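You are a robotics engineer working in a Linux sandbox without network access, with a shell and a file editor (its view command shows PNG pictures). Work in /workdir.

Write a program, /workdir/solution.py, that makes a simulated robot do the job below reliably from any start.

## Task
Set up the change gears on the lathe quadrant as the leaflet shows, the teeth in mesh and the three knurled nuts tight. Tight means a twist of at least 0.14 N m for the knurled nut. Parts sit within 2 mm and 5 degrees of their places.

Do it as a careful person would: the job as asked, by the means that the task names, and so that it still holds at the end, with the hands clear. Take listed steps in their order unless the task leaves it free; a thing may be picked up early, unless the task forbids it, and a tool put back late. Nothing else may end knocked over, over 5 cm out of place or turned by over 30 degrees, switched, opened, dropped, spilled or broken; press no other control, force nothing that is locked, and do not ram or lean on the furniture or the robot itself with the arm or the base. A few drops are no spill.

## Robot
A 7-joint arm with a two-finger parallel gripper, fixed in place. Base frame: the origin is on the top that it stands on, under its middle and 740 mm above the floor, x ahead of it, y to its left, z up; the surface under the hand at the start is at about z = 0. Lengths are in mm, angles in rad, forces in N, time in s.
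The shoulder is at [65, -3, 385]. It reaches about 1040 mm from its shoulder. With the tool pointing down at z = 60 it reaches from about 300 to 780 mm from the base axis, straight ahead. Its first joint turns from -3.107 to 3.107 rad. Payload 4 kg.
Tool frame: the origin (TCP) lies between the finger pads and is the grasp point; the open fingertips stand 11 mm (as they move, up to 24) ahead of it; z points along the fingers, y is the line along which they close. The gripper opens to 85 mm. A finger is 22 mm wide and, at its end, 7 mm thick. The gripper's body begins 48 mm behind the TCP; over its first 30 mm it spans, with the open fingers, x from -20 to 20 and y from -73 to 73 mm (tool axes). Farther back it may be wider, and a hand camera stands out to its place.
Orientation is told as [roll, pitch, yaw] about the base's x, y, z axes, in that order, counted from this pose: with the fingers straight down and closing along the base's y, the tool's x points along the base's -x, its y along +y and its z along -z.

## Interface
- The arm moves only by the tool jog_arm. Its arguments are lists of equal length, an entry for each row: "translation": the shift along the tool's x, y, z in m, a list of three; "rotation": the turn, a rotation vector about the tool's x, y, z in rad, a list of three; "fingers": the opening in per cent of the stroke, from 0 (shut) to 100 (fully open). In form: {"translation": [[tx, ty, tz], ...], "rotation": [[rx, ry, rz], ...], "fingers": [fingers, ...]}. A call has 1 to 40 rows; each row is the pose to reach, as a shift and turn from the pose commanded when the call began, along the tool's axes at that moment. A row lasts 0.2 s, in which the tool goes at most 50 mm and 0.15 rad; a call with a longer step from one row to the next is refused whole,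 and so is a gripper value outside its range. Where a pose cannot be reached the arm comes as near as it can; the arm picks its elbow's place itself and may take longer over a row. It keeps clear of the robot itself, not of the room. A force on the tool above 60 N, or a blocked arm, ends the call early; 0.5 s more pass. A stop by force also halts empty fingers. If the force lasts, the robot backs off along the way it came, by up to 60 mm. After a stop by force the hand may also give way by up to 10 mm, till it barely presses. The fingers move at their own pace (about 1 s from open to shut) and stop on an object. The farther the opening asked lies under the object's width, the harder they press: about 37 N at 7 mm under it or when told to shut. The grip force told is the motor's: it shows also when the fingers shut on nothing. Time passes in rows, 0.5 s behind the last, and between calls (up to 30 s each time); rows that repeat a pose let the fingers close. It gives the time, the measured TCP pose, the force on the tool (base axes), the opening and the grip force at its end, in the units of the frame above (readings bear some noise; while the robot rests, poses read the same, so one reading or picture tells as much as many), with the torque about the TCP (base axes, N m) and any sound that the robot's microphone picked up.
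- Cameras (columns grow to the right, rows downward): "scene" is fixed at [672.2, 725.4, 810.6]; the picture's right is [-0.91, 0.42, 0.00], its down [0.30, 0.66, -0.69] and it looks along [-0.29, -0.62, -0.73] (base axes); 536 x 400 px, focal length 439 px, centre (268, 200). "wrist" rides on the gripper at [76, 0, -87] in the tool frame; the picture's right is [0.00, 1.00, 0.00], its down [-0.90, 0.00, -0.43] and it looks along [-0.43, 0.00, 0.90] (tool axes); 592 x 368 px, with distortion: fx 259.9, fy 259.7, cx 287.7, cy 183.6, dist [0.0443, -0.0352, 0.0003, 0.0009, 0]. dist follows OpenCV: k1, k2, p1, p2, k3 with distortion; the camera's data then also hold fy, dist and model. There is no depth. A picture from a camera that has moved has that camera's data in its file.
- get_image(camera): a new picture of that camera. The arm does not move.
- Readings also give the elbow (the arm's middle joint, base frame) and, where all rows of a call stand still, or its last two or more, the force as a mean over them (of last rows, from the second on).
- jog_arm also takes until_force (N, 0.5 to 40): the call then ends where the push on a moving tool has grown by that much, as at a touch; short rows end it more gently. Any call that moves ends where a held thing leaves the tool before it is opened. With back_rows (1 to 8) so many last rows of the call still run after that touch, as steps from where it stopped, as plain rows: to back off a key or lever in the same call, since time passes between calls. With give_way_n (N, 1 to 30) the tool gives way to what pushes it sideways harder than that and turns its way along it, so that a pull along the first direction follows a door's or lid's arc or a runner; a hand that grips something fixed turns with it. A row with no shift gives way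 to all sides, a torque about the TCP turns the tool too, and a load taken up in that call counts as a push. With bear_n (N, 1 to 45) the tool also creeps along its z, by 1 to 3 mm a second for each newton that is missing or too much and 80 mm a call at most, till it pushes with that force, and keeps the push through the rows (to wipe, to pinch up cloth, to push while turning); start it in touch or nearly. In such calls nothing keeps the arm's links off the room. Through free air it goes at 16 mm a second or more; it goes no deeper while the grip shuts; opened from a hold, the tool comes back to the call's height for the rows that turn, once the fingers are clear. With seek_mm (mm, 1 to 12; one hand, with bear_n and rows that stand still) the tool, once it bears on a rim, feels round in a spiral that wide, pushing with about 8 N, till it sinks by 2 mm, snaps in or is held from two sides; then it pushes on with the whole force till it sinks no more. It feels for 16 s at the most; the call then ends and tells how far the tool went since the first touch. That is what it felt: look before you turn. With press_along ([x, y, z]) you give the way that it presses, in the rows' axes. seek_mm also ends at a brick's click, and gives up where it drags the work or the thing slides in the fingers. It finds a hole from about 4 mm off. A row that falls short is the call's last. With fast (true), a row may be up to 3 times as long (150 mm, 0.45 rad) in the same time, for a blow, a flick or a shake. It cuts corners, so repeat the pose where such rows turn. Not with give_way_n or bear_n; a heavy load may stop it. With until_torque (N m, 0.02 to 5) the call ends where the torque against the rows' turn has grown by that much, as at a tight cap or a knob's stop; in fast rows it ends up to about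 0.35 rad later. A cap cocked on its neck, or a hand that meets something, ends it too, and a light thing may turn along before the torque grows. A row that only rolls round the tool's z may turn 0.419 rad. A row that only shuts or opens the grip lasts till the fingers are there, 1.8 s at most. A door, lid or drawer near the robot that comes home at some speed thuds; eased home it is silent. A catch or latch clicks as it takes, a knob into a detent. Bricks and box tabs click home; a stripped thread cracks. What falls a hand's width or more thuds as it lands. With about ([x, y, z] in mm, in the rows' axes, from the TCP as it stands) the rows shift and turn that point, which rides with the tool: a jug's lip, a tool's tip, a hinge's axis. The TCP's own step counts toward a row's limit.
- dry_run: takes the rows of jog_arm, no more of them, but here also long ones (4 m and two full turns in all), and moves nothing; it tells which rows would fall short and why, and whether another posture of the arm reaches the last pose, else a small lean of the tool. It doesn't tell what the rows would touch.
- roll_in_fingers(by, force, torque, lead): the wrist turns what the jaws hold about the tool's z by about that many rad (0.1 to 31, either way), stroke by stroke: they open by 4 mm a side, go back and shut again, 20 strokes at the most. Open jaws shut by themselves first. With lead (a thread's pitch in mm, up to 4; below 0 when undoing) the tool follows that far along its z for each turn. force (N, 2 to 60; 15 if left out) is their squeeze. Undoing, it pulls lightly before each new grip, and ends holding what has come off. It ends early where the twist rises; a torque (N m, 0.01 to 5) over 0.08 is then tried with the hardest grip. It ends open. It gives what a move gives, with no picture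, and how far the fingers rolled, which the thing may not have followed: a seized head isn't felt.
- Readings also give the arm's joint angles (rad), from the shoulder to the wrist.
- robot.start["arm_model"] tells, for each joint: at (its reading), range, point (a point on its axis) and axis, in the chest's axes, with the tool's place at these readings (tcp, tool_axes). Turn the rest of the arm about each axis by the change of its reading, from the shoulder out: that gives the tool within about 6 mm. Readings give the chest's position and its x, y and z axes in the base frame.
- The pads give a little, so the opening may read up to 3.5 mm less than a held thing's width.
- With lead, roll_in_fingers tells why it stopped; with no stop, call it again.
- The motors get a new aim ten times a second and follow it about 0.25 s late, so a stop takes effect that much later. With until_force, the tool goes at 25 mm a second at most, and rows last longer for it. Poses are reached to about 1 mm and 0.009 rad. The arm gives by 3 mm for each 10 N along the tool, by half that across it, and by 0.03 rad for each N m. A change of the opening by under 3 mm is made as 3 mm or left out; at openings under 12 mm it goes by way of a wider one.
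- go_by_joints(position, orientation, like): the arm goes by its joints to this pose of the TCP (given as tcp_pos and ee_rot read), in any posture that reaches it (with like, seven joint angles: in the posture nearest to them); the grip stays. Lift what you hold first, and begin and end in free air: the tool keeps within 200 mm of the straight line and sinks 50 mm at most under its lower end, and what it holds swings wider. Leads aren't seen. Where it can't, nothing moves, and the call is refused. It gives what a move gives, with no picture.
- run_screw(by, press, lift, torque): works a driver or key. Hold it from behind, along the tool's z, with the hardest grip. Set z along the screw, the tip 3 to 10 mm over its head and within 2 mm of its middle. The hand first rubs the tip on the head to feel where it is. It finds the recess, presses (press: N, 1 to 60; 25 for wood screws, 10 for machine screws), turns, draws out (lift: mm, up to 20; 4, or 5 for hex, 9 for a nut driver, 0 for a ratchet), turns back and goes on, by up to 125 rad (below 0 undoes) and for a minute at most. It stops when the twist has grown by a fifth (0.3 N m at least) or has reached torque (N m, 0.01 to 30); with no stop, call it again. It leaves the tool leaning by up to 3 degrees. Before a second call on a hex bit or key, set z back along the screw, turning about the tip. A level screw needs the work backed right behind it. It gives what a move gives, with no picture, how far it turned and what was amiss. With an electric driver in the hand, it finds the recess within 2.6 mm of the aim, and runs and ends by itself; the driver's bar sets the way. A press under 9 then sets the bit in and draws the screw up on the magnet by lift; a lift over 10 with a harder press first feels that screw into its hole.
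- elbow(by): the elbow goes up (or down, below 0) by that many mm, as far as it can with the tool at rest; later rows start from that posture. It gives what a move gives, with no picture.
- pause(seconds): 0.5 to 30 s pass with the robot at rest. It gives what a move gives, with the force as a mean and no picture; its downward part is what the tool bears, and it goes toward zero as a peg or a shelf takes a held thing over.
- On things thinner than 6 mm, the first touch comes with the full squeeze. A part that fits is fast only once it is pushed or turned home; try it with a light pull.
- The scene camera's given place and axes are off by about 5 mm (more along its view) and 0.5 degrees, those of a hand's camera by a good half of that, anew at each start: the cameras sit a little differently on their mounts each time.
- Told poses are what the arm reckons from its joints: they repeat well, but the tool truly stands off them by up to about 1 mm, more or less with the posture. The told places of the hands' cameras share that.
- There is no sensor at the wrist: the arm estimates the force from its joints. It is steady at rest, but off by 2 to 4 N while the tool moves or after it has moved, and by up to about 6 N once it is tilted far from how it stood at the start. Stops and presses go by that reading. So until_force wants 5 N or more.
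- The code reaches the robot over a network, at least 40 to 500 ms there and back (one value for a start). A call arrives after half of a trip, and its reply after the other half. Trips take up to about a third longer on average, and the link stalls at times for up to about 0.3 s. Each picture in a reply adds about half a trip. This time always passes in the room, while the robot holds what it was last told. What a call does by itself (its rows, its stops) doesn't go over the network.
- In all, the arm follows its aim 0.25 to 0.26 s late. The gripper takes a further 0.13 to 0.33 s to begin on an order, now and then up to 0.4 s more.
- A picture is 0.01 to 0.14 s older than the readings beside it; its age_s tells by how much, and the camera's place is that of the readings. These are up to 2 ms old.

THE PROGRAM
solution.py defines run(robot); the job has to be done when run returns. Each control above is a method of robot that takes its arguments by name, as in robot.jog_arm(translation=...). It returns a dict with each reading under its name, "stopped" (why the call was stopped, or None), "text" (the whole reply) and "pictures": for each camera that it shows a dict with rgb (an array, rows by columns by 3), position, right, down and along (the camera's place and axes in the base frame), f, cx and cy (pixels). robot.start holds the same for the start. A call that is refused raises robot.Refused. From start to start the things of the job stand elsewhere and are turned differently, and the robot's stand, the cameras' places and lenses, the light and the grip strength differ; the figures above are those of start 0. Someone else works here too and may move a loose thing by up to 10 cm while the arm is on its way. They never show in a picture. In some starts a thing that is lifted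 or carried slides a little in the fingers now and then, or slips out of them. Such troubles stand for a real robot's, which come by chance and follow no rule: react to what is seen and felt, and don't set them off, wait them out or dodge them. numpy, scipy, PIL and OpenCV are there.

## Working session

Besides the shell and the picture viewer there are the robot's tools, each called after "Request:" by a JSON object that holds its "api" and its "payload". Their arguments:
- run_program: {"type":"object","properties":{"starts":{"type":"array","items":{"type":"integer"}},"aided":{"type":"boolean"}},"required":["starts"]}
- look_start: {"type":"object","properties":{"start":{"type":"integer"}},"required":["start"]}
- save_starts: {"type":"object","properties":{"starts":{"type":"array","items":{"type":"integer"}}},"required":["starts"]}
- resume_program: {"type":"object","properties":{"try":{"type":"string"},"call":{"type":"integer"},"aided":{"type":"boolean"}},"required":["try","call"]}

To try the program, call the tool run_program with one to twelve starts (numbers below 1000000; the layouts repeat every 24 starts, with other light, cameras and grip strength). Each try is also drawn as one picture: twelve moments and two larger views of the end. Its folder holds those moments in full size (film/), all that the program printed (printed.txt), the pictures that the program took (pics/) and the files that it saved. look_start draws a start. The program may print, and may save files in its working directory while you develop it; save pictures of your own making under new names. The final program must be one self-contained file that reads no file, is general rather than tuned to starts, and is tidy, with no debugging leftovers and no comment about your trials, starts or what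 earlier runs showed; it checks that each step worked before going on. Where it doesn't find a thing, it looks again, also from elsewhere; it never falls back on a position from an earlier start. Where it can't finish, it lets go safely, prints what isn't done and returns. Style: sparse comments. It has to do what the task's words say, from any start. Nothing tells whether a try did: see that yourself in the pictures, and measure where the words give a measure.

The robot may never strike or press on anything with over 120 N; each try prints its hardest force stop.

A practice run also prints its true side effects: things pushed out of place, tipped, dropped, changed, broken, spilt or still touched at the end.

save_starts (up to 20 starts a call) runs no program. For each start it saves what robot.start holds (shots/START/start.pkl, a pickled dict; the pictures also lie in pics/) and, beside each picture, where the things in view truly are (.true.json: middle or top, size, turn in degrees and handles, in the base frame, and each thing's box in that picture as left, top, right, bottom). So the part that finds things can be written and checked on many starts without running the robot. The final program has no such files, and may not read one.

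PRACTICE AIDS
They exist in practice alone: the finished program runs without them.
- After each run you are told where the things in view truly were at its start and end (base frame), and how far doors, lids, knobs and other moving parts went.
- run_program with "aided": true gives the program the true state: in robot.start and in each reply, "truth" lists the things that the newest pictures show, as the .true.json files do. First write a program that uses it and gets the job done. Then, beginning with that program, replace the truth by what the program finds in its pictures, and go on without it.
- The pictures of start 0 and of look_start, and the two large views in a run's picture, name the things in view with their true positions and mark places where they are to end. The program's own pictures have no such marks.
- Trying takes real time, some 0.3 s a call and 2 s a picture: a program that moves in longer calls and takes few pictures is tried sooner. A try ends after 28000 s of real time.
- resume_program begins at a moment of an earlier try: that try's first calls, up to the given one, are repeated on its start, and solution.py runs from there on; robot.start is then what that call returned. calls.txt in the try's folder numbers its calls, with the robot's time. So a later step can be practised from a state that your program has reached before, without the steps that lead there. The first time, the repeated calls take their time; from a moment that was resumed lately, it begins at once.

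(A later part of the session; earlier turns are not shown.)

Request:
{"api": "run_program", "payload": {"starts": [4]}}

```text
start 4: the program ran to its end; ended at 88 s after 68 calls; force stops 0; side effects: none; picture: runs/005_start4/film.png
truly, at the start (base frame, mm): keyed bush middle [412.0, 311.0, 14.0], turned -8.0 degrees; keyed bush middle [620.0, 277.0, 14.0], turned 72.0 degrees; keyed bush middle [555.0, 308.0, 14.0], turned -27.0 degrees; bright steel gear middle [259.0, 193.0, 6.0], turned -31.0 degrees; black iron gear middle [374.0, 0.0, 6.0], turned -83.0 degrees; yellow brass gear middle [441.0, 147.0, 6.0], turned -74.0 degrees; brown fiber gear middle [309.0, 362.0, 6.0], turned 84.0 degrees; red spacing collar middle [358.0, 207.0, 6.0], turned -99.0 degrees; red spacing collar middle [691.0, 231.0, 6.0], turned 117.0 degrees; knurled nut middle [813.0, 344.0, 8.0], turned 34.0 degrees; knurled nut middle [516.0, 76.0, 8.0], turned 77.0 degrees; knurled nut middle [605.0, 164.0, 8.0], turned 171.0 degrees; change gear leaflet middle [544.0, 567.0, 133.0], turned 2.0 degrees
truly, at the end (base frame, mm): keyed bush middle [412.0, 311.0, 14.0], turned -8.0 degrees; keyed bush middle [620.0, 277.0, 14.0], turned 72.0 degrees; keyed bush middle [555.0, 308.0, 14.0], turned -27.0 degrees; bright steel gear middle [259.0, 193.0, 6.0], turned -31.0 degrees; black iron gear middle [374.0, 0.0, 6.0], turned -83.0 degrees; yellow brass gear middle [441.0, 147.0, 6.0], turned -74.0 degrees; brown fiber gear middle [309.0, 362.0, 6.0], turned 84.0 degrees; red spacing collar middle [358.0, 207.0, 6.0], turned -99.0 degrees; red spacing collar middle [691.0, 231.0, 6.0], turned 117.0 degrees; knurled nut middle [813.0, 344.0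, 8.0], turned 34.0 degrees; knurled nut middle [516.0, 76.0, 8.0], turned 77.0 degrees; knurled nut middle [605.0, 164.0, 8.0], turned 171.0 degrees; carbon vane middle [78.0, 189.0, 18.0], turned 0.0 degrees; carbon vane middle [78.0, 227.0, 18.0], turned 0.0 degrees; pump dowel middle [78.0, 275.0, 29.0], turned -90.0 degrees; brass thumb nut middle [80.0, 360.0, 11.0], turned -90.0 degrees
0.002  -0.0006] None [-0.2, 0.5, 1.6] [1.047, 0.967, 0.628, 2.155, -1.353, 0.518, 0.665] 62.8 []
move [358. 207.  35.] [ 0.6 -0.2  0. ] [ 0.      0.     -0.0006] None [-0.2, 0.5, 1.5] [1.047, 0.967, 0.628, 2.155, -1.354, 0.518, 0.665] 63.9 []
move [358.6 206.8 100. ] [-0.4  0.6  0.5] [ 0.      0.     -0.0006] None [0.2, 1.7, -0.6] [1.15, 0.824, 0.789, 2.164, -1.086, 0.628, 0.443] 65.5 []
move [516.  76. 100.] [ 0.4 -0.2 -0.1] [ 0.      0.002  -0.0006] None [-1.2, 1.1, -0.3] [0.682, 0.951, 0.836, 1.826, -0.956, 0.833, 0.653] 67.7 []
move [516.  76.  40.] [0.  1.  0.3] [0.     0.     0.0086] None [-0.4, 0.4, 1.9] [0.632, 1.058, 0.74, 1.824, -1.08, 0.73, 0.747] 68.9 []
move [516.  76.  40.] [ 0.7 -0.6 -0.7] [ 0.002  -0.002   0.0004] None [-1.4, 0.9, 0.9] [0.628, 1.059, 0.74, 1.822, -1.082, 0.73, 0.742] 70.0 []
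move [516.7  75.4 100. ] [-0.5  0.6  1.1] [ 0.002  -0.002   0.0004] None [1.0, 1.5, 0.4] [0.684, 0.949, 0.841, 1.829, -0.962, 0.833, 0.658] 71.5 []
move [309. 362. 100.] [ 1.2  0.9 -1.9] [-0.002  -0.004  -0.0016] None [-0.1, -1.1, 0.8] [1.506, 0.935, 0.846, 1.904, -0.997, 0.794, -0.093] 74.2 []
move [309. 362.  35.] [ 0.  -0.2  0.2] [ 0.001   0.007  -0.0036] None [-1.1, 0.7, 0.6] [1.438, 1.049, 0.731, 1.899, -1.141, 0.696, 0.016] 75.4 []
move [309. 362.  35.] [-0.2 -0.2  0.4] [-0.003  -0.002  -0.0036] None [-1.3, 1.8, 1.0] [1.447, 1.049, 0.735, 1.902, -1.141, 0.689, 0.01] 76.5 []
move [308.8 361.8 100. ] [ 0.4  0.5 -0.1] [ 0.004  -0.005   0.0056] None [-1.6, -0.3, -0.3] [1.51, 0.927, 0.846, 1.915, -1.002, 0.789, -0.077] 78.0 []
move [259. 193. 100.] [0.2 0.1 0.7] [-0.002   0.     -0.0036] None [-0.7, -0.2, 0.6] [1.232, 0.712, 0.639, 2.435, -1.337, 0.41, 0.593] 80.6 []
move [259. 193.  35.] [-1.1 -0.5  0. ] [-0.003  -0.      0.0046] None [-1.4, 1.1, 0.4] [1.215, 0.963, 0.606, 2.431, -1.861, 0.506, 1.066] 82.8 []
move [259. 193.  35.] [ 0.4 -0.1 -0.4] [ 0.      0.009  -0.0036] None [-1.8, 0.6, 0.6] [1.197, 0.96, 0.597, 2.424, -1.838, 0.504, 1.045] 83.9 []
move [400. 200. 200.] [-2.2  0.9  1.6] [ 0.005  -0.004   0.0036] None [-2.0, -0.2, 0.3] [1.234, 0.684, 1.052, 2.012, -0.777, 0.908, 0.246] 87.3 []
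{'stopped': None, 'text': 'would fall short: row 2 (row 2: joint 4 at its end (1 is at the shoulder); short by 539.0 mm and 0.0 rad; no clear posture reaches the last pose from here)', 'would fall short': 'row 2 (row 2: joint 4 at its end (1 is at the shoulder); short by 539.0 mm and 0.0 rad; no clear posture reaches the last pose from here)', 'pictures': {}}
```

```bash
cd /workdir; head -48 runs/005_start4/printed.txt | cut -c1-250; cat > up.py <<'E'
import sys,pickle,cv2,numpy as np
run=sys.argv[1]; ids=[int(x) for x in sys.argv[2].split(',')]; sc=float(sys.argv[3]); cols=int(sys.argv[4])
ims=[]
for i in ids:
    r=pickle.load(open(f'{run}/shot{i}.pkl','rb')); im=list(r['pictures'].values())[0]['rgb'][:,:,::-1]
    ims.append(cv2.resize(im,None,fx=sc,fy=sc,interpolation=cv2.INTER_CUBIC))
while len(ims)%cols: ims.append(ims[0]*0)
cv2.imwrite('v/a.png',np.vstack([np.hstack(ims[i:i+cols]) for i in range(0,len(ims),cols)]))
E
python3 up.py runs/005_start4 0,3,5,7 1.7 2
```

```text
go [500 250 300] [ 0.2 -0.1  0. ] [-0.002   0.003   0.0016] None [-1.8, -0.2, -0.5] [0.981, 0.648, 0.803, 1.47, -0.478, 1.232, -0.115] 7.8 []
t: 7.8
tcp_pos: [500.2, 249.9, 300.0]
ee_rot: [0.002, -0.003, -3.14]
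force: [-1.8, -0.2, -0.5]
wrist_torque: [-0.17, 0.06, -0.18]
finger_gap: 85.2
finger_force: 0.0
joint angles: [0.981, 0.648, 0.803, 1.47, -0.478, 1.232, -0.115]
elbow: [209.0, 210.0, 717.9]
chest position: [0.0, 0.1, 384.9]
chest axes: [[1.0, 0.0, 0.0], [0.0, 1.0, 0.0], [0.0, 0.0, 1.0]]
move [500. 250. 300.] [-0.3  0.1  0.2] [ 0.     -0.007   0.0002] None [-1.2, -0.3, -0.2] [1.147, 0.78, 1.178, 1.489, -0.728, 1.353, -1.489] 11.3 []
move [544.  453.2 236.7] [-0.1  0.1 -0.1] [ 0.003   0.0032 -0.0024] None [-1.4, -1.1, 0.8] [0.92, 0.918, 0.792, 1.447, -1.414, 1.189, -1.244] 13.4 []
move [450.  453.2 236.7] [-0.2 -0.2  0.2] [-0.001   0.0024  0.002 ] None [-1.6, -1.1, -0.2] [1.091, 0.784, 0.798, 1.754, -1.456, 1.066, -1.126] 15.1 []
move [640.  453.2 236.7] [ 0.5 -0.2  0.1] [ 0.001  -0.004  -0.0018] None [-1.7, -1.0, 0.0] [0.742, 1.082, 0.796, 1.037, -1.398, 1.307, -1.421] 17.3 []
taken dict_keys(['stopped', 'text', 'taken', 'pictures', 'state']) 
move [640.  513.2 236.7] [-0.6  0.4 -0. ] [-0.001  -0.      0.0022] None [-1.9, -0.9, -0.1] [0.77, 1.141, 0.778, 0.86, -1.381, 1.279, -1.587] 18.8 []
move [544.  513.2 236.7] [ 0.2 -0.6  0.4] [0.001  0.     0.0022] None [-1.0, -0.8, 0.7] [0.977, 0.976, 0.798, 1.307, -1.421, 1.168, -1.388] 20.7 []
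move [450.  513.2 236.7] [-0.6  0.5  0.9] [-0.004   0.0016 -0.0056] None [-0.9, -0.2, 0.2] [1.162, 0.841, 0.796, 1.62, -1.459, 1.035, -1.288] 22.5 []
move [450.  473.2 166.7] [ 1.  -0.2 -0.9] [0.001  0.     0.0022] None [-2.6, -0.7, 1.2] [1.077, 0.932, 0.733, 1.744, -1.621, 1.026, -1.004] 24.2 []
move [544.  473.2 166.7] [ 0.2  0.4 -0. ] [-0.001  -0.      0.0032] None [-2.3, -0.2, 0.5] [0.925, 1.045, 0.75, 1.433, -1.525, 1.126, -1.164] 26.1 []
move [640.  473.2 166.7] [-0.1 -1.2 -0.3] [ 0.005  -0.     -0.0038] None [-1.3, -0.5, 0.4] [0.754, 1.192, 0.766, 1.03, -1.473, 1.227, -1.367] 27.8 []
move [500. 250. 200.] [-0.6  0.6  1.1] [-0.002  -0.002   0.0036] None [-0.4, 0.0, -0.6] [1.065, 0.852, 0.962, 1.613, -0.764, 1.094, 0.11] 31.6 []
move [499.4 250.6 100. ] [ 0.2 -0.4 -0.3] [-0.002  -0.      0.0006] None [-0.3, 0.8, 0.9] [1.004, 1.007, 0.84, 1.665, -0.918, 0.911, 0.209] 33.0 []
move [510. 210. 100.] [-0.2  0.2  0. ] [ 0.003   0.007  -0.0046] None [-1.7, 1.6, -0.9] [0.918, 0.988, 0.824, 1.695, -0.911, 0.894, 0.295] 34.3 []
move [510. 210. 130.] [-0.3  0.2 -0.3] [ 0.     -0.007   0.0016] None [-0.4, 0.0, 1.5] [0.951, 0.941, 0.874, 1.7, -0.878, 0.934, 0.281] 35.4 []
move [510. 210. 130.] [ 0.4 -0.5  0.8] [0.003  0.002  0.0016] None [-1.5, 0.0, -0.7] [0.942, 0.941, 0.873, 1.691, -0.873, 0.948, 0.279] 36.4 []
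move [510.4 209.5 100. ] [-0.4  0.4 -0.9] [-0.003   0.005  -0.0076] None [-1.4, -0.6, 0.1] [0.923, 0.993, 0.829, 1.695, -0.913, 0.894, 0.291] 37.8 []
move [510. 210. 100.] [-0.3 -0.3  0.1] [ 0.     -0.007   0.0016] None [-1.1, 0.0, 0.2] [0.925, 0.984, 0.824, 1.71, -0.92, 0.874, 0.311] 38.8 []
move [510. 210.  85.] [0.2 0.3 0.5] [-0.003   0.005   0.0016] None [-0.1, 0.9, 1.7] [0.911, 1.014, 0.805, 1.695, -0.929, 0.867, 0.311] 39.9 []
move [510. 210.  85.] [0.5 0.2 0.2] [0.005  0.002  0.0016] None [-0.6, 0.4, 0.9] [0.906, 1.011, 0.798, 1.702, -0.939, 0.859, 0.323] 41.0 []
move [510.5 210.2 100. ] [-0.2 -0.8 -0.2] [ 0.     -0.007   0.0016] None [-0.9, 0.2, -0.6] [0.93, 0.99, 0.834, 1.709, -0.93, 0.881, 0.318] 42.3 []
move [412. 311. 100.] [ 0.3  0.9 -0.4] [-0.003   0.003  -0.0016] None [-0.7, -0.3, -0.2] [1.239, 0.965, 0.841, 1.794, -0.949, 0.853, 0.075] 43.9 []
move [412. 311.  50.] [ 0.1 -0.4  0.4] [-0.002   0.003  -0.0016] None [-0.4, -0.2, 1.2] [1.19, 1.045, 0.752, 1.794, -1.033, 0.761, 0.134] 45.2 []
move [412. 311.  50.] [-0.3  0.7  0.4] [ 0.003  -0.007  -0.0016] None [-1.5, -0.1, 0.5] [1.194, 1.04, 0.747, 1.806, -1.045, 0.74, 0.143] 46.3 []
move [411.7 311.7 100. ] [ 0.5 -0.6 -0.5] [-0.004   0.003  -0.0016] None [-1.4, 0.5, -0.5] [1.234, 0.962, 0.834, 1.794, -0.944, 0.848, 0.072] 47.8 []
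move [374.   0. 100.] [ 1.1 -0.4 -0.7] [0.003  0.002  0.0016] None [1.7, 1.9, 0.4] [0.503, 0.761, 0.712, 2.316, -1.192, 0.51, 1.203] 50.3 []
move [374.   0.  35.] [-0.1  0.4 -0.7] [0.002  0.003  0.0016] None [-0.7, -0.5, 1.5] [0.38, 0.927, 0.52, 2.309, -1.621, 0.412, 1.581] 51.6 []
move [374.   0.  35.] [0.7 0.1 0.5] [-0.002  -0.005   0.0016] None [-1.8, 1.1, 1.6] [0.384, 0.925, 0.524, 2.316, -1.649, 0.41, 1.606] 52.7 []
move [3.747e+02 1.000e-01 1.000e+02] [-0.3  0.2  0. ] [ 0.002  -0.002   0.0006] None [-1.9, -1.0, 0.2] [0.527, 0.768, 0.745, 2.323, -1.222, 0.529, 1.229] 54.2 []
move [441. 147. 100.] [-0.3 -0.2 -0.6] [-0.002   0.002  -0.0006] None [-1.9, -0.4, -0.4] [0.908, 0.883, 0.815, 2.014, -1.014, 0.721, 0.565] 56.1 []
move [441. 147.  35.] [-0.2 -0.2 -0.5] [ 0.      0.002  -0.0016] None [-1.4, 0.4, -0.2] [0.829, 1.009, 0.682, 2.007, -1.203, 0.609, 0.71] 57.4 []
move [441. 147.  35.] [ 0.  -0.1  0.8] [ 0.      0.     -0.0006] None [-1.3, 1.0, -1.2] [0.829, 1.007, 0.684, 2.009, -1.199, 0.609, 0.709] 58.6 []
move [441.  146.9 100. ] [ 0.4  0.5 -0.3] [ 0.      0.     -0.0006] None [-0.5, 0.2, 0.8] [0.913, 0.885, 0.824, 2.014, -1.023, 0.73, 0.572] 60.1 []
move [358. 207. 100.] [-1.  -0.4  0. ] [ 0.      0.     -0.0006] None [1.5, 0.2, -0.9] [1.155, 0.827, 0.796, 2.169, -1.096, 0.632, 0.452] 61.6 []
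move [358. 207.  35.] [ 0.5 -0.4 -0.3] [-0.002   0.002  -0.0006] None [-0.2, 0.5, 1.6] [1.047, 0.967, 0.628, 2.155, -1.353, 0.518, 0.665] 62.8 []
move [358. 207.  35.] [ 0.6 -0.2  0. ] [ 0.      0.     -0.0006] None [-0.2, 0.5, 1.5] [1.047, 0.967, 0.628, 2.155, -1.354, 0.518, 0.665] 63.9 []
```

View /workdir/v/a.png

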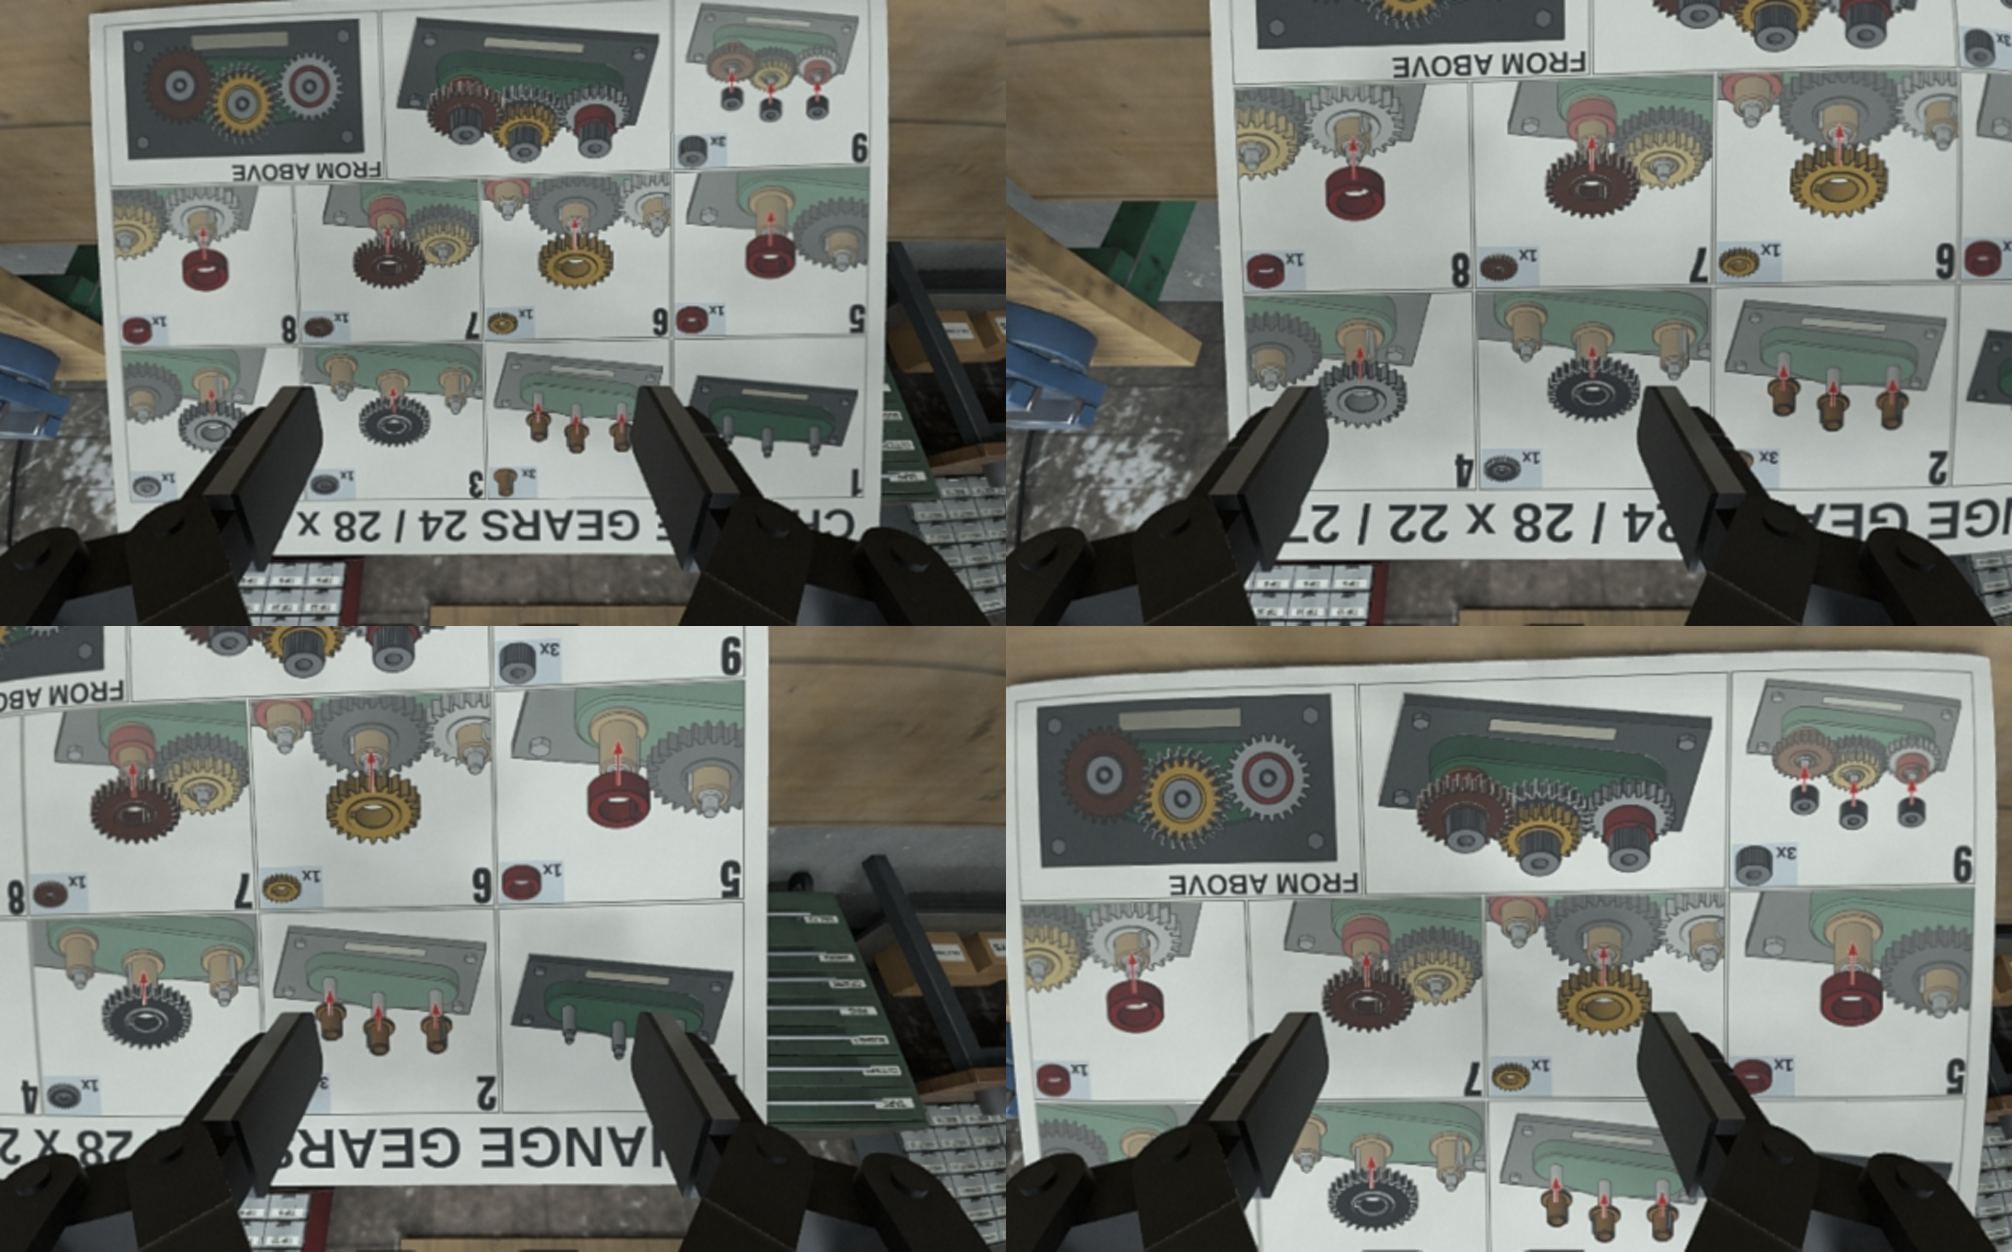

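```bash
cd /workdir; python3 up.py runs/005_start4 9,10,11,12 1.7 2; cp v/a.png v/b.png; python3 - <<'E'
import pickle,cv2,numpy as np
ims=[]
for i in range(11,18):
    r=pickle.load(open(f'/workdir/runs/005_start4/shot{i}.pkl','rb')); im=r['pictures']['wrist']['rgb'][:,:,::-1]
    ims.append(cv2.resize(im[120:290,205:375],None,fx=3,fy=3,interpolation=cv2.INTER_CUBIC))
r=pickle.load(open(f'/workdir/runs/005_start4/shot10.pkl','rb')); im=r['pictures']['wrist']['rgb'][:,:,::-1]
ims.append(cv2.resize(im[120:290,205:375],None,fx=3,fy=3,interpolation=cv2.INTER_CUBIC))
cv2.imwrite('/workdir/v/a.png',np.vstack([np.hstack(ims[:4]),np.hstack(ims[4:])]))
E
```

```text
(no output)
```

View /workdir/v/b.png

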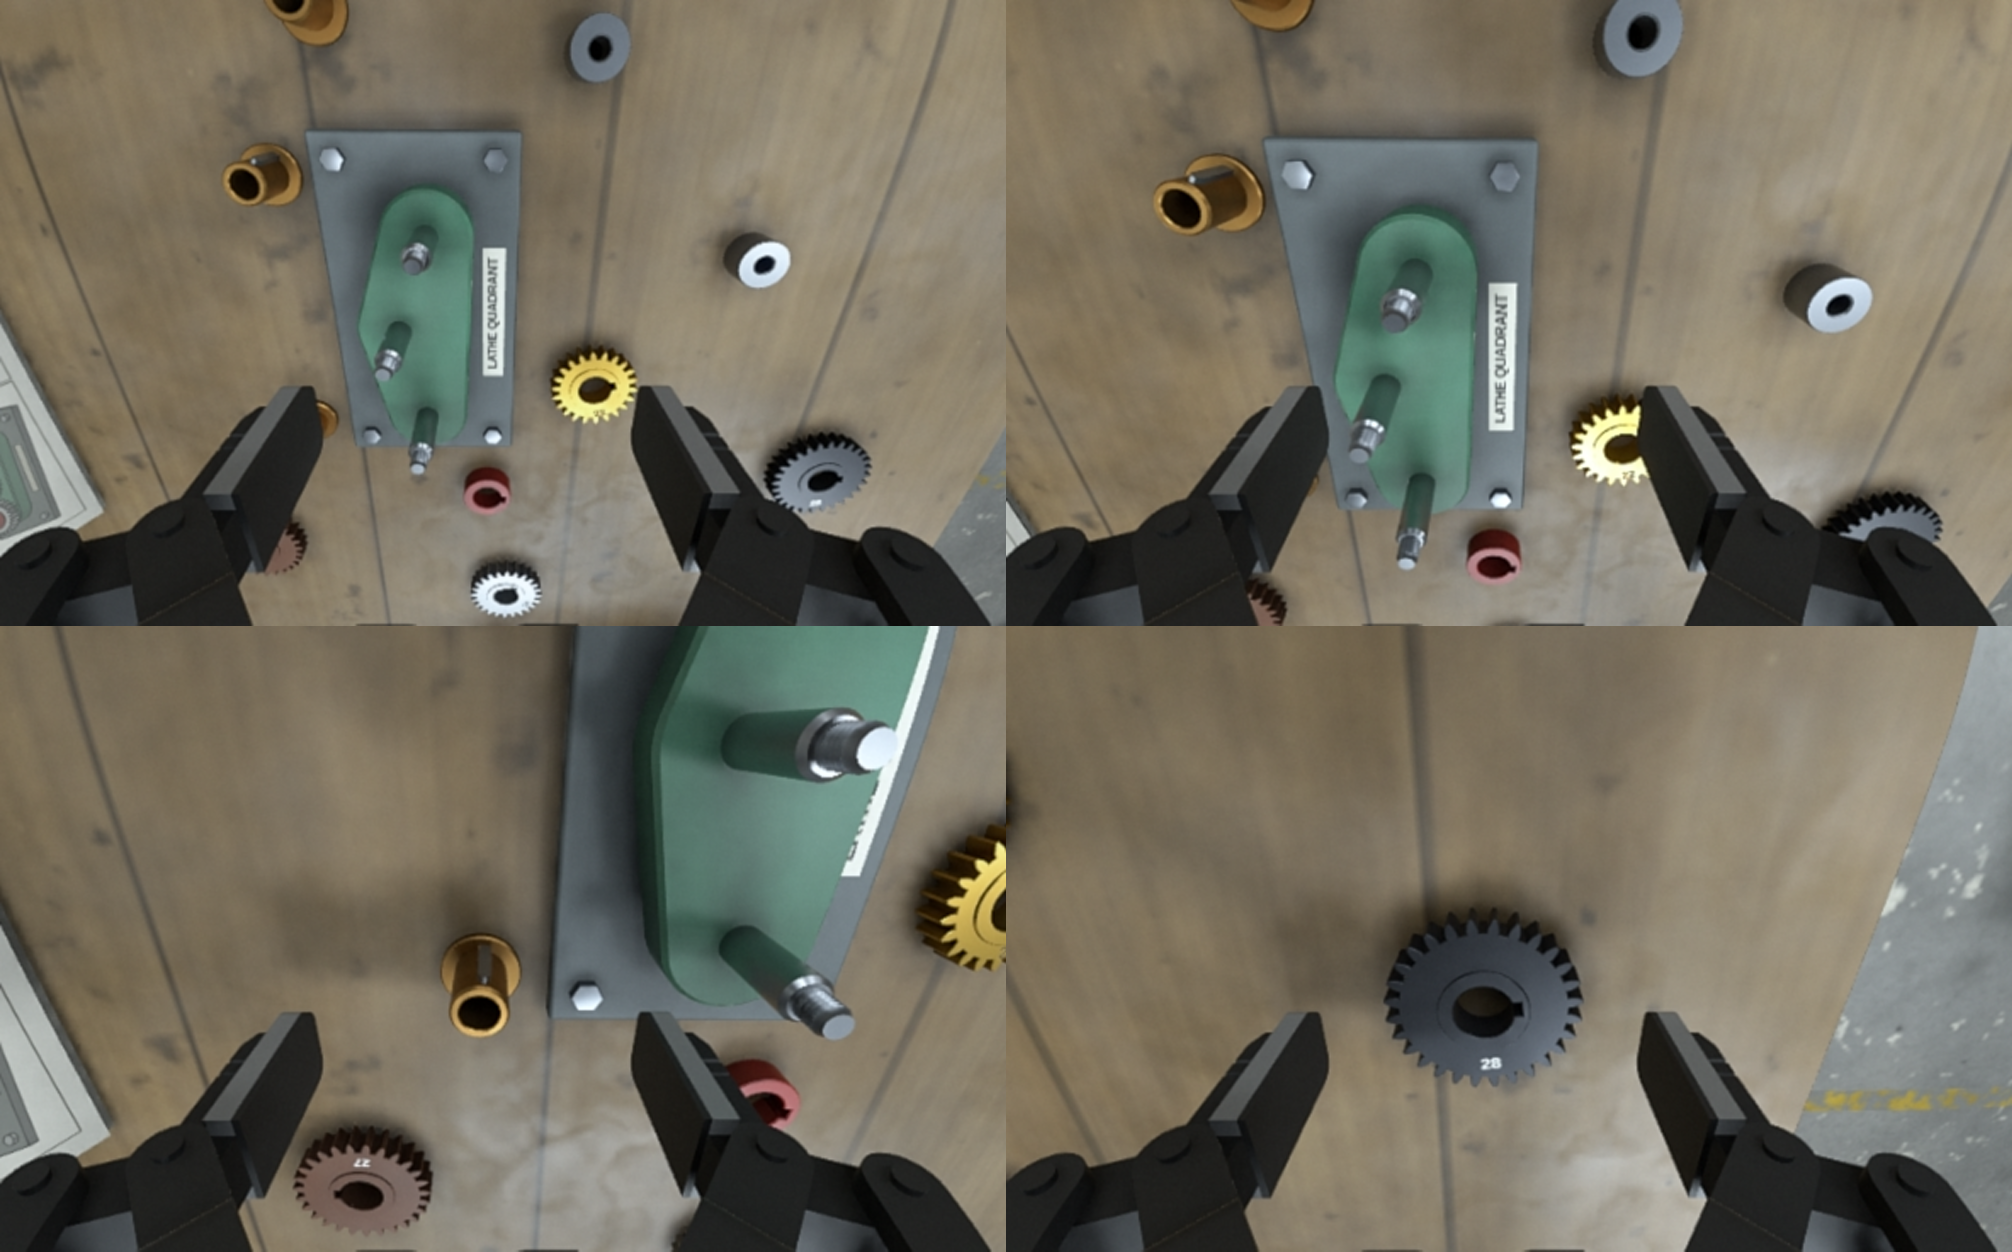

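View /workdir/v/a.png

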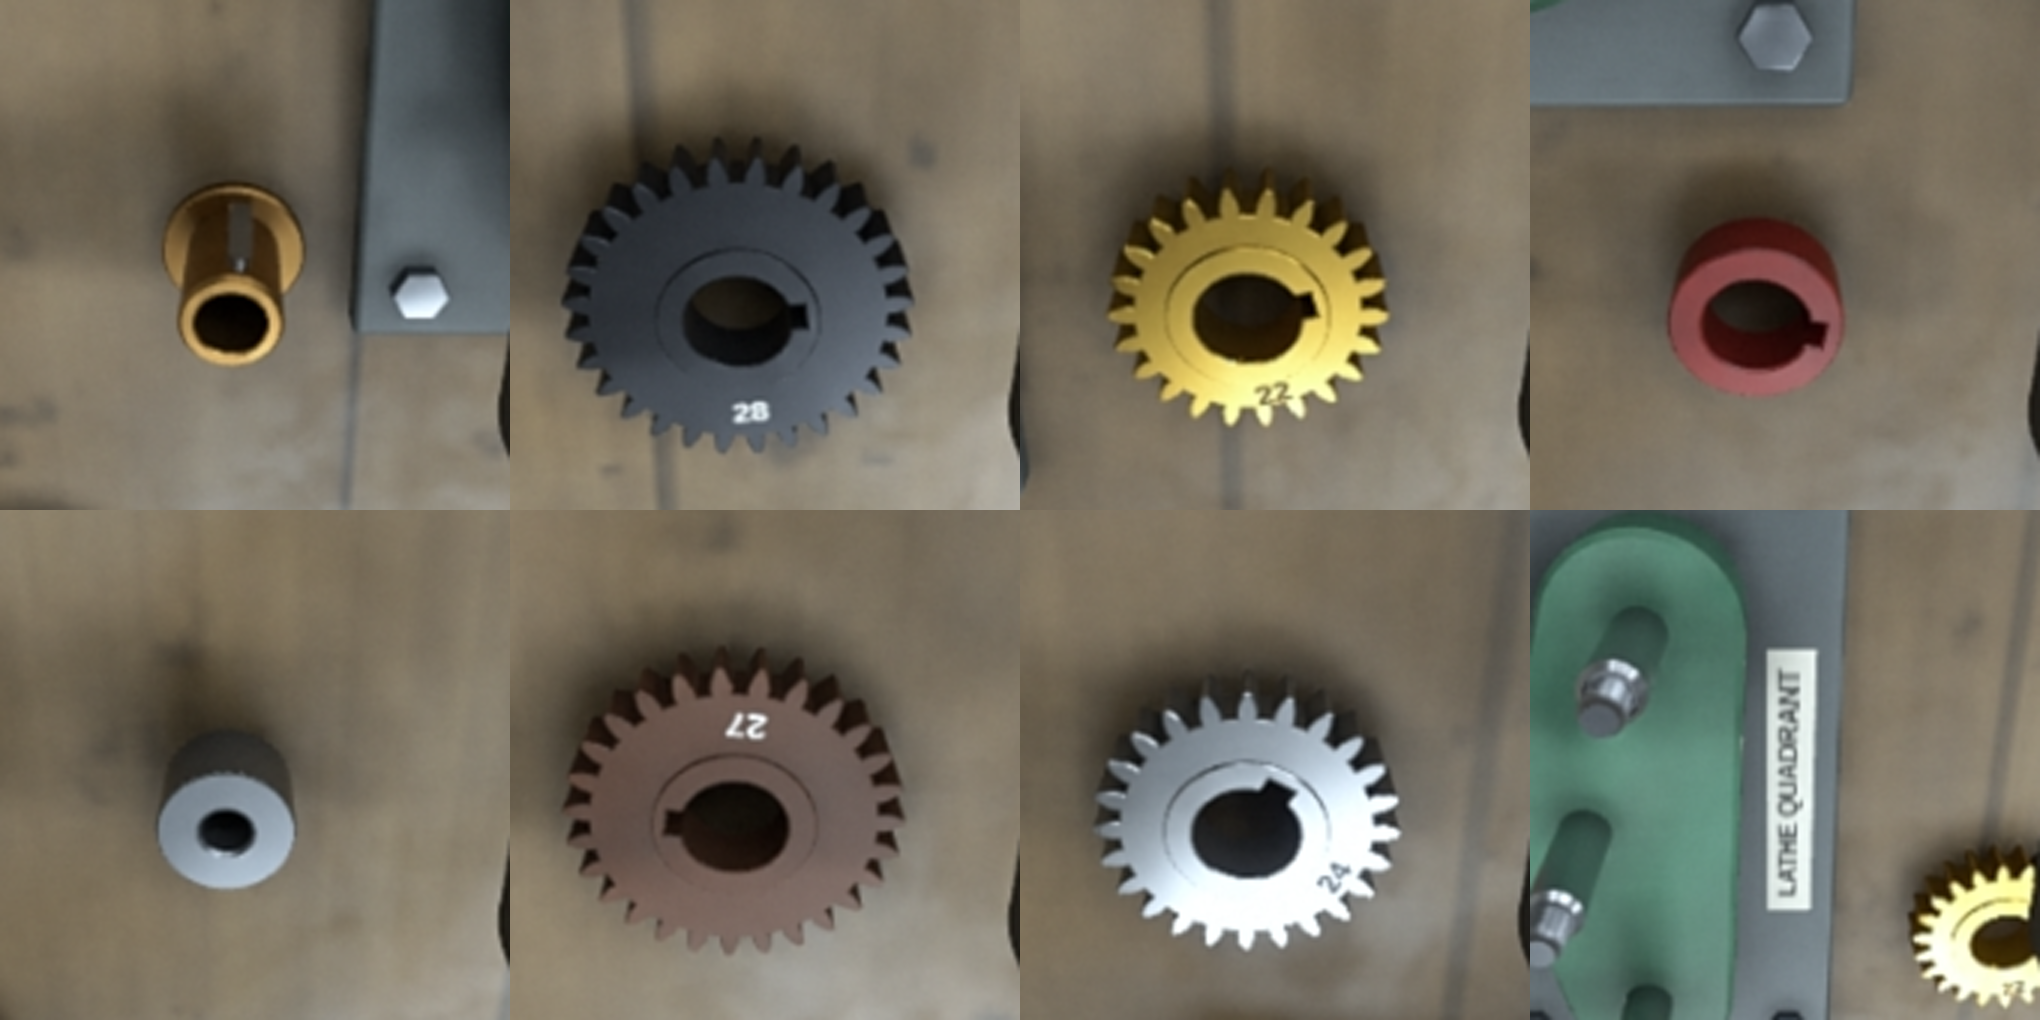

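```bash
cd /workdir; cat > kin.py <<'E'
import numpy as np, pickle
from scipy.spatial.transform import Rotation as Rot
def axis_rot(a,t):
    K=np.array([[0,-a[2],a[1]],[a[2],0,-a[0]],[-a[1],a[0],0]])
    return np.eye(3)+np.sin(t)*K+(1-np.cos(t))*K@K
class Kin:
    def __init__(s,start):
        m=start['arm_model']; c=np.array(start['chest position'])
        s.at=np.array(m['at']); s.pt=np.array(m['point'])+c; s.ax=np.array(m['axis']); s.ax/=np.linalg.norm(s.ax,axis=1)[:,None]
        s.tcp=np.array(m['tcp'])+c; s.R=np.array(m['tool_axes']).T; s.lim=np.array(m['range'])
    def fk(s,q):
        R=np.eye(3); t=np.zeros(3); P=[];A=[]
        for i in range(7):
            P.append(R@s.pt[i]+t); A.append(R@s.ax[i])
            Ri=axis_rot(s.ax[i],q[i]-s.at[i]); t=t+R@(s.pt[i]-Ri@s.pt[i]); R=R@Ri
        return R@s.tcp+t,R@s.R,np.array(P),np.array(A)
if __name__=='__main__':
    np.set_printoptions(precision=3,suppress=True)
    for st in (0,4,13):
        d=pickle.load(open(f'shots/{st}/start.pkl','rb')); k=Kin(d)
        print(k.fk(np.zeros(7)))
    d=pickle.load(open('shots/4/start.pkl','rb')); k=Kin(d)
    for i in range(18):
        r=pickle.load(open(f'runs/005_start4/shot{i}.pkl','rb')); s=r['state']; pic=r['pictures']['wrist']
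        p,R,_,_=k.fk(s['joint angles'])
        Rt=Rot.from_euler('xyz',s['ee_rot']).as_matrix()@np.diag([-1.,1,-1])
        C=np.array([pic['right'],pic['down'],pic['along']]).T
        print(p-s['tcp_pos'],Rt.T@(pic['position']-s['tcp_pos']),Rot.from_matrix(Rt.T@C).as_rotvec())
    for st in range(0,40,4):
        d=pickle.load(open(f'shots/{st}/start.pkl','rb')); pic=d['pictures']['wrist']; s=d
        Rt=Rot.from_euler('xyz',s['ee_rot']).as_matrix()@np.diag([-1.,1,-1])
        C=np.array([pic['right'],pic['down'],pic['along']]).T
        print(st,Rt.T@(pic['position']-s['tcp_pos']),Rot.from_matrix(Rt.T@C).as_rotvec(),pic['f'],pic['fy'],pic['cx'],pic['cy'],pic['dist'])
E
python3 kin.py
python3 - <<'E'
import pickle,cv2,numpy as np
ims=[]
for s,(x0,y0) in ((0,(300,0)),(21,(320,90)),(13,(130,0)),(17,(60,0)),(18,(330,120)),(19,(10,0))):
    d=pickle.load(open(f'/workdir/shots/{s}/start.pkl','rb')); p=d['pictures']['scene']; im=p['rgb'][:,:,::-1]
    x0=min(x0,536-240)
    c=cv2.resize(im[y0:y0+240,x0:x0+240],None,fx=2.5,fy=2.5,interpolation=cv2.INTER_CUBIC)
    def pr(X):
        v=np.array(X)-p['position']; z=v@p['along']; return (int(((v@p['right'])/z*p['f']+p['cx']-x0)*2.5),int(((v@p['down'])/z*p['f']+p['cy']-y0)*2.5))
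    for x in (-100,0,100):
        for y in (-100,0,100,200):
            cv2.circle(c,pr([x,y,100]),2,(0,255,255),-1)
    ims.append(c)
cv2.imwrite('/workdir/v/a.png',np.vstack([np.hstack(ims[:3]),np.hstack(ims[3:])]))
E
```

```text
(array([  60.192,    1.494, 1429.572]), array([[-1., -0.,  0.],
       [ 0., -1.,  0.],
       [ 0.,  0.,  1.]]), array([[  60.   ,    0.2  ,  256.5  ],
       [  59.951,   -5.171,  384.8  ],
       [  59.948,  -11.546,  595.254],
       [  59.995,   -5.207,  805.67 ],
       [  60.078,    1.258, 1014.122],
       [  60.044,    1.377, 1120.072],
       [  60.148,    1.554, 1287.572]]), array([[ 0.,  0.,  1.],
       [ 0.,  1.,  0.],
       [-0., -0., -1.],
       [ 0.,  1., -0.],
       [-0., -0., -1.],
       [ 0.,  1., -0.],
       [-0., -0., -1.]]))
(array([  60.064,    1.441, 1429.531]), array([[-1., -0.,  0.],
       [ 0., -1.,  0.],
       [ 0.,  0.,  1.]]), array([[  60.   ,    0.1  ,  256.6  ],
       [  59.99 ,   -5.32 ,  384.9  ],
       [  59.957,  -11.691,  595.331],
       [  59.984,   -5.279,  805.648],
       [  59.947,    1.102, 1014.142],
       [  59.909,    1.302, 1120.031],
       [  60.032,    1.464, 1287.531]]), array([[ 0.,  0.,  1.],
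       [-0.,  1.,  0.],
       [ 0.,  0., -1.],
       [-0.,  1.,  0.],
       [-0., -0., -1.],
       [-0.,  1., -0.],
       [-0., -0., -1.]]))
(array([  60.002,    1.073, 1429.543]), array([[-1.,  0.,  0.],
       [-0., -1., -0.],
       [ 0., -0.,  1.]]), array([[  60.   ,   -0.3  ,  256.6  ],
       [  60.033,   -5.671,  384.9  ],
       [  59.98 ,  -12.033,  595.284],
       [  59.988,   -5.636,  805.677],
       [  59.975,    0.66 , 1014.121],
       [  59.986,    0.898, 1120.043],
       [  59.966,    1.025, 1287.543]]), array([[ 0.,  0.,  1.],
       [ 0.,  1.,  0.],
       [-0., -0., -1.],
       [-0.,  1., -0.],
       [-0.,  0., -1.],
       [-0.,  1., -0.],
       [-0.,  0., -1.]]))
[ 0.25  -0.213  0.681] [ 75.453  -0.595 -85.042] [-0.346 -0.352  1.542]
[ 0.725 -0.254  0.057] [ 75.334  -1.022 -85.019] [-0.348 -0.349  1.542]
[-0.478 -0.32  -0.412] [ 75.486  -0.59  -84.907] [-0.349 -0.349  1.542]
[ 0.564 -0.15   0.327] [ 75.335  -0.855 -85.017] [-0.349 -0.35   1.542]
[ 0.518 -0.271  0.335] [ 75.226  -0.855 -85.088] [-0.348 -0.349  1.542]
[ 0.48  -0.412 -0.077] [ 75.324  -1.185 -84.467] [-0.348 -0.349  1.542]
[-0.005 -0.062 -0.032] [ 75.105  -0.955 -85.247] [-0.348 -0.349  1.542]
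[-0.195  0.268  0.397] [ 75.256  -0.443 -84.956] [-0.349 -0.351  1.542]
[-0.398  0.557 -0.124] [ 74.589  -0.421 -84.783] [-0.347 -0.349  1.542]
[-0.025 -0.244  0.264] [ 77.131  -2.235 -86.148] [-0.348 -0.349  1.543]
[-0.606  0.318 -0.317] [ 76.73   -1.908 -86.045] [-0.348 -0.347  1.543]
[-0.233  0.691 -0.004] [ 77.     -1.979 -85.758] [-0.348 -0.347  1.543]
[-0.474  0.214 -0.044] [ 76.934  -1.806 -85.92 ] [-0.348 -0.348  1.543]
[-0.536 -0.706 -0.14 ] [ 77.099  -1.646 -85.8  ] [-0.349 -0.349  1.543]
[ 0.351  0.101 -0.013] [ 77.299  -1.746 -85.7  ] [-0.349 -0.349  1.543]
[-0.069  0.05   0.338] [ 76.873  -2.241 -85.942] [-0.349 -0.348  1.544]
[ 0.158 -0.14   0.159] [ 76.864  -2.018 -85.953] [-0.349 -0.348  1.542]
[-0.05  -0.056  0.342] [ 76.818  -2.179 -86.395] [-0.347 -0.348  1.543]
0 [ 76.3  -1.7 -85.9] [-0.349 -0.349  1.541] 259.9 259.7 287.7 183.6 [ 0.044 -0.035  0.     0.001  0.   ]
4 [ 75.4   1.9 -86.2] [-0.349 -0.35   1.543] 259.9 259.7 287.7 183.6 [ 0.044 -0.035  0.     0.001  0.   ]
8 [ 77.799  -0.756 -86.1  ] [-0.348 -0.348  1.542] 259.9 259.7 287.7 183.6 [ 0.044 -0.035  0.     0.001  0.   ]
12 [ 74.8     0.672 -85.999] [-0.35  -0.348  1.542] 259.9 259.7 287.7 183.6 [ 0.044 -0.035  0.     0.001  0.   ]
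16 [ 74.772  -0.872 -85.949] [-0.351 -0.347  1.543] 259.9 259.7 287.7 183.6 [ 0.044 -0.035  0.     0.001  0.   ]
20 [ 75.542  -1.    -86.227] [-0.35  -0.349  1.543] 259.9 259.7 287.7 183.6 [ 0.044 -0.035  0.     0.001  0.   ]
24 [ 76.935  -1.492 -85.854] [-0.349 -0.349  1.542] 259.9 259.7 287.7 183.6 [ 0.044 -0.035  0.     0.001  0.   ]
28 [ 76.1   2.  -85.6] [-0.347 -0.35   1.543] 259.9 259.7 287.7 183.6 [ 0.044 -0.035  0.     0.001  0.   ]
32 [ 77.2  -1.  -86.1] [-0.35  -0.349  1.543] 259.9 259.7 287.7 183.6 [ 0.044 -0.035  0.     0.001  0.   ]
36 [ 74.873   0.275 -86.45 ] [-0.351 -0.349  1.543] 259.9 259.7 287.7 183.6 [ 0.044 -0.035  0.     0.001  0.   ]
```

View /workdir/v/a.png

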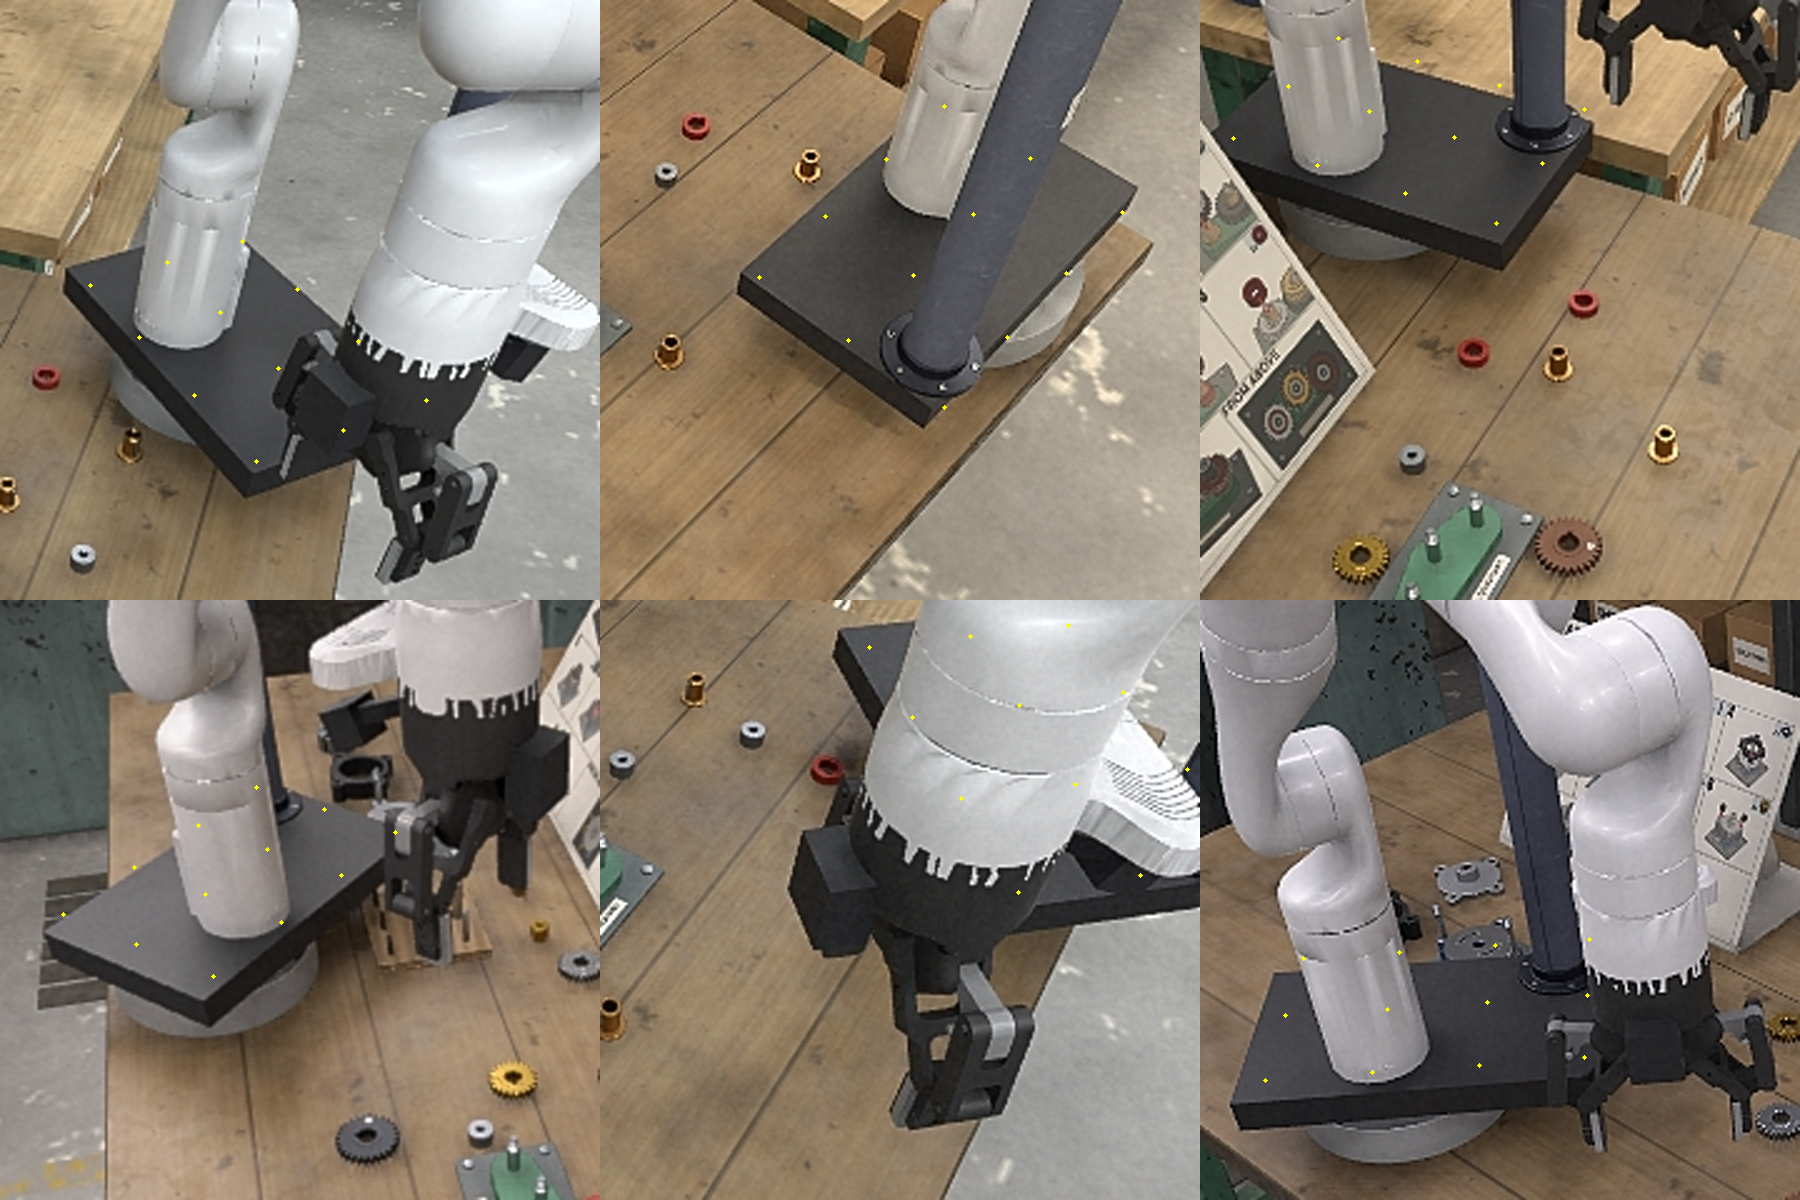

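```bash
cd /workdir; python3 - <<'E'
import pickle,cv2,numpy as np
ims=[]
for s in range(0,12):
    d=pickle.load(open(f'/workdir/shots/{s}/start.pkl','rb')); p=d['pictures']['wrist']; im=p['rgb'][:,:,::-1]
    c=np.hstack([im[215:295,150:210],im[215:295,365:425]])
    c=cv2.resize(c,None,fx=4,fy=4,interpolation=cv2.INTER_CUBIC)
    for x in (100,140,300,340): cv2.line(c,(x,0),(x,320),(0,255,255),1)
    cv2.line(c,(0,60),(480,60),(0,255,255),1)
    ims.append(c)
cv2.imwrite('/workdir/v/a.png',np.vstack([np.hstack(ims[i:i+4]) for i in (0,4,8)]))
E
```

```text
(no output)
```

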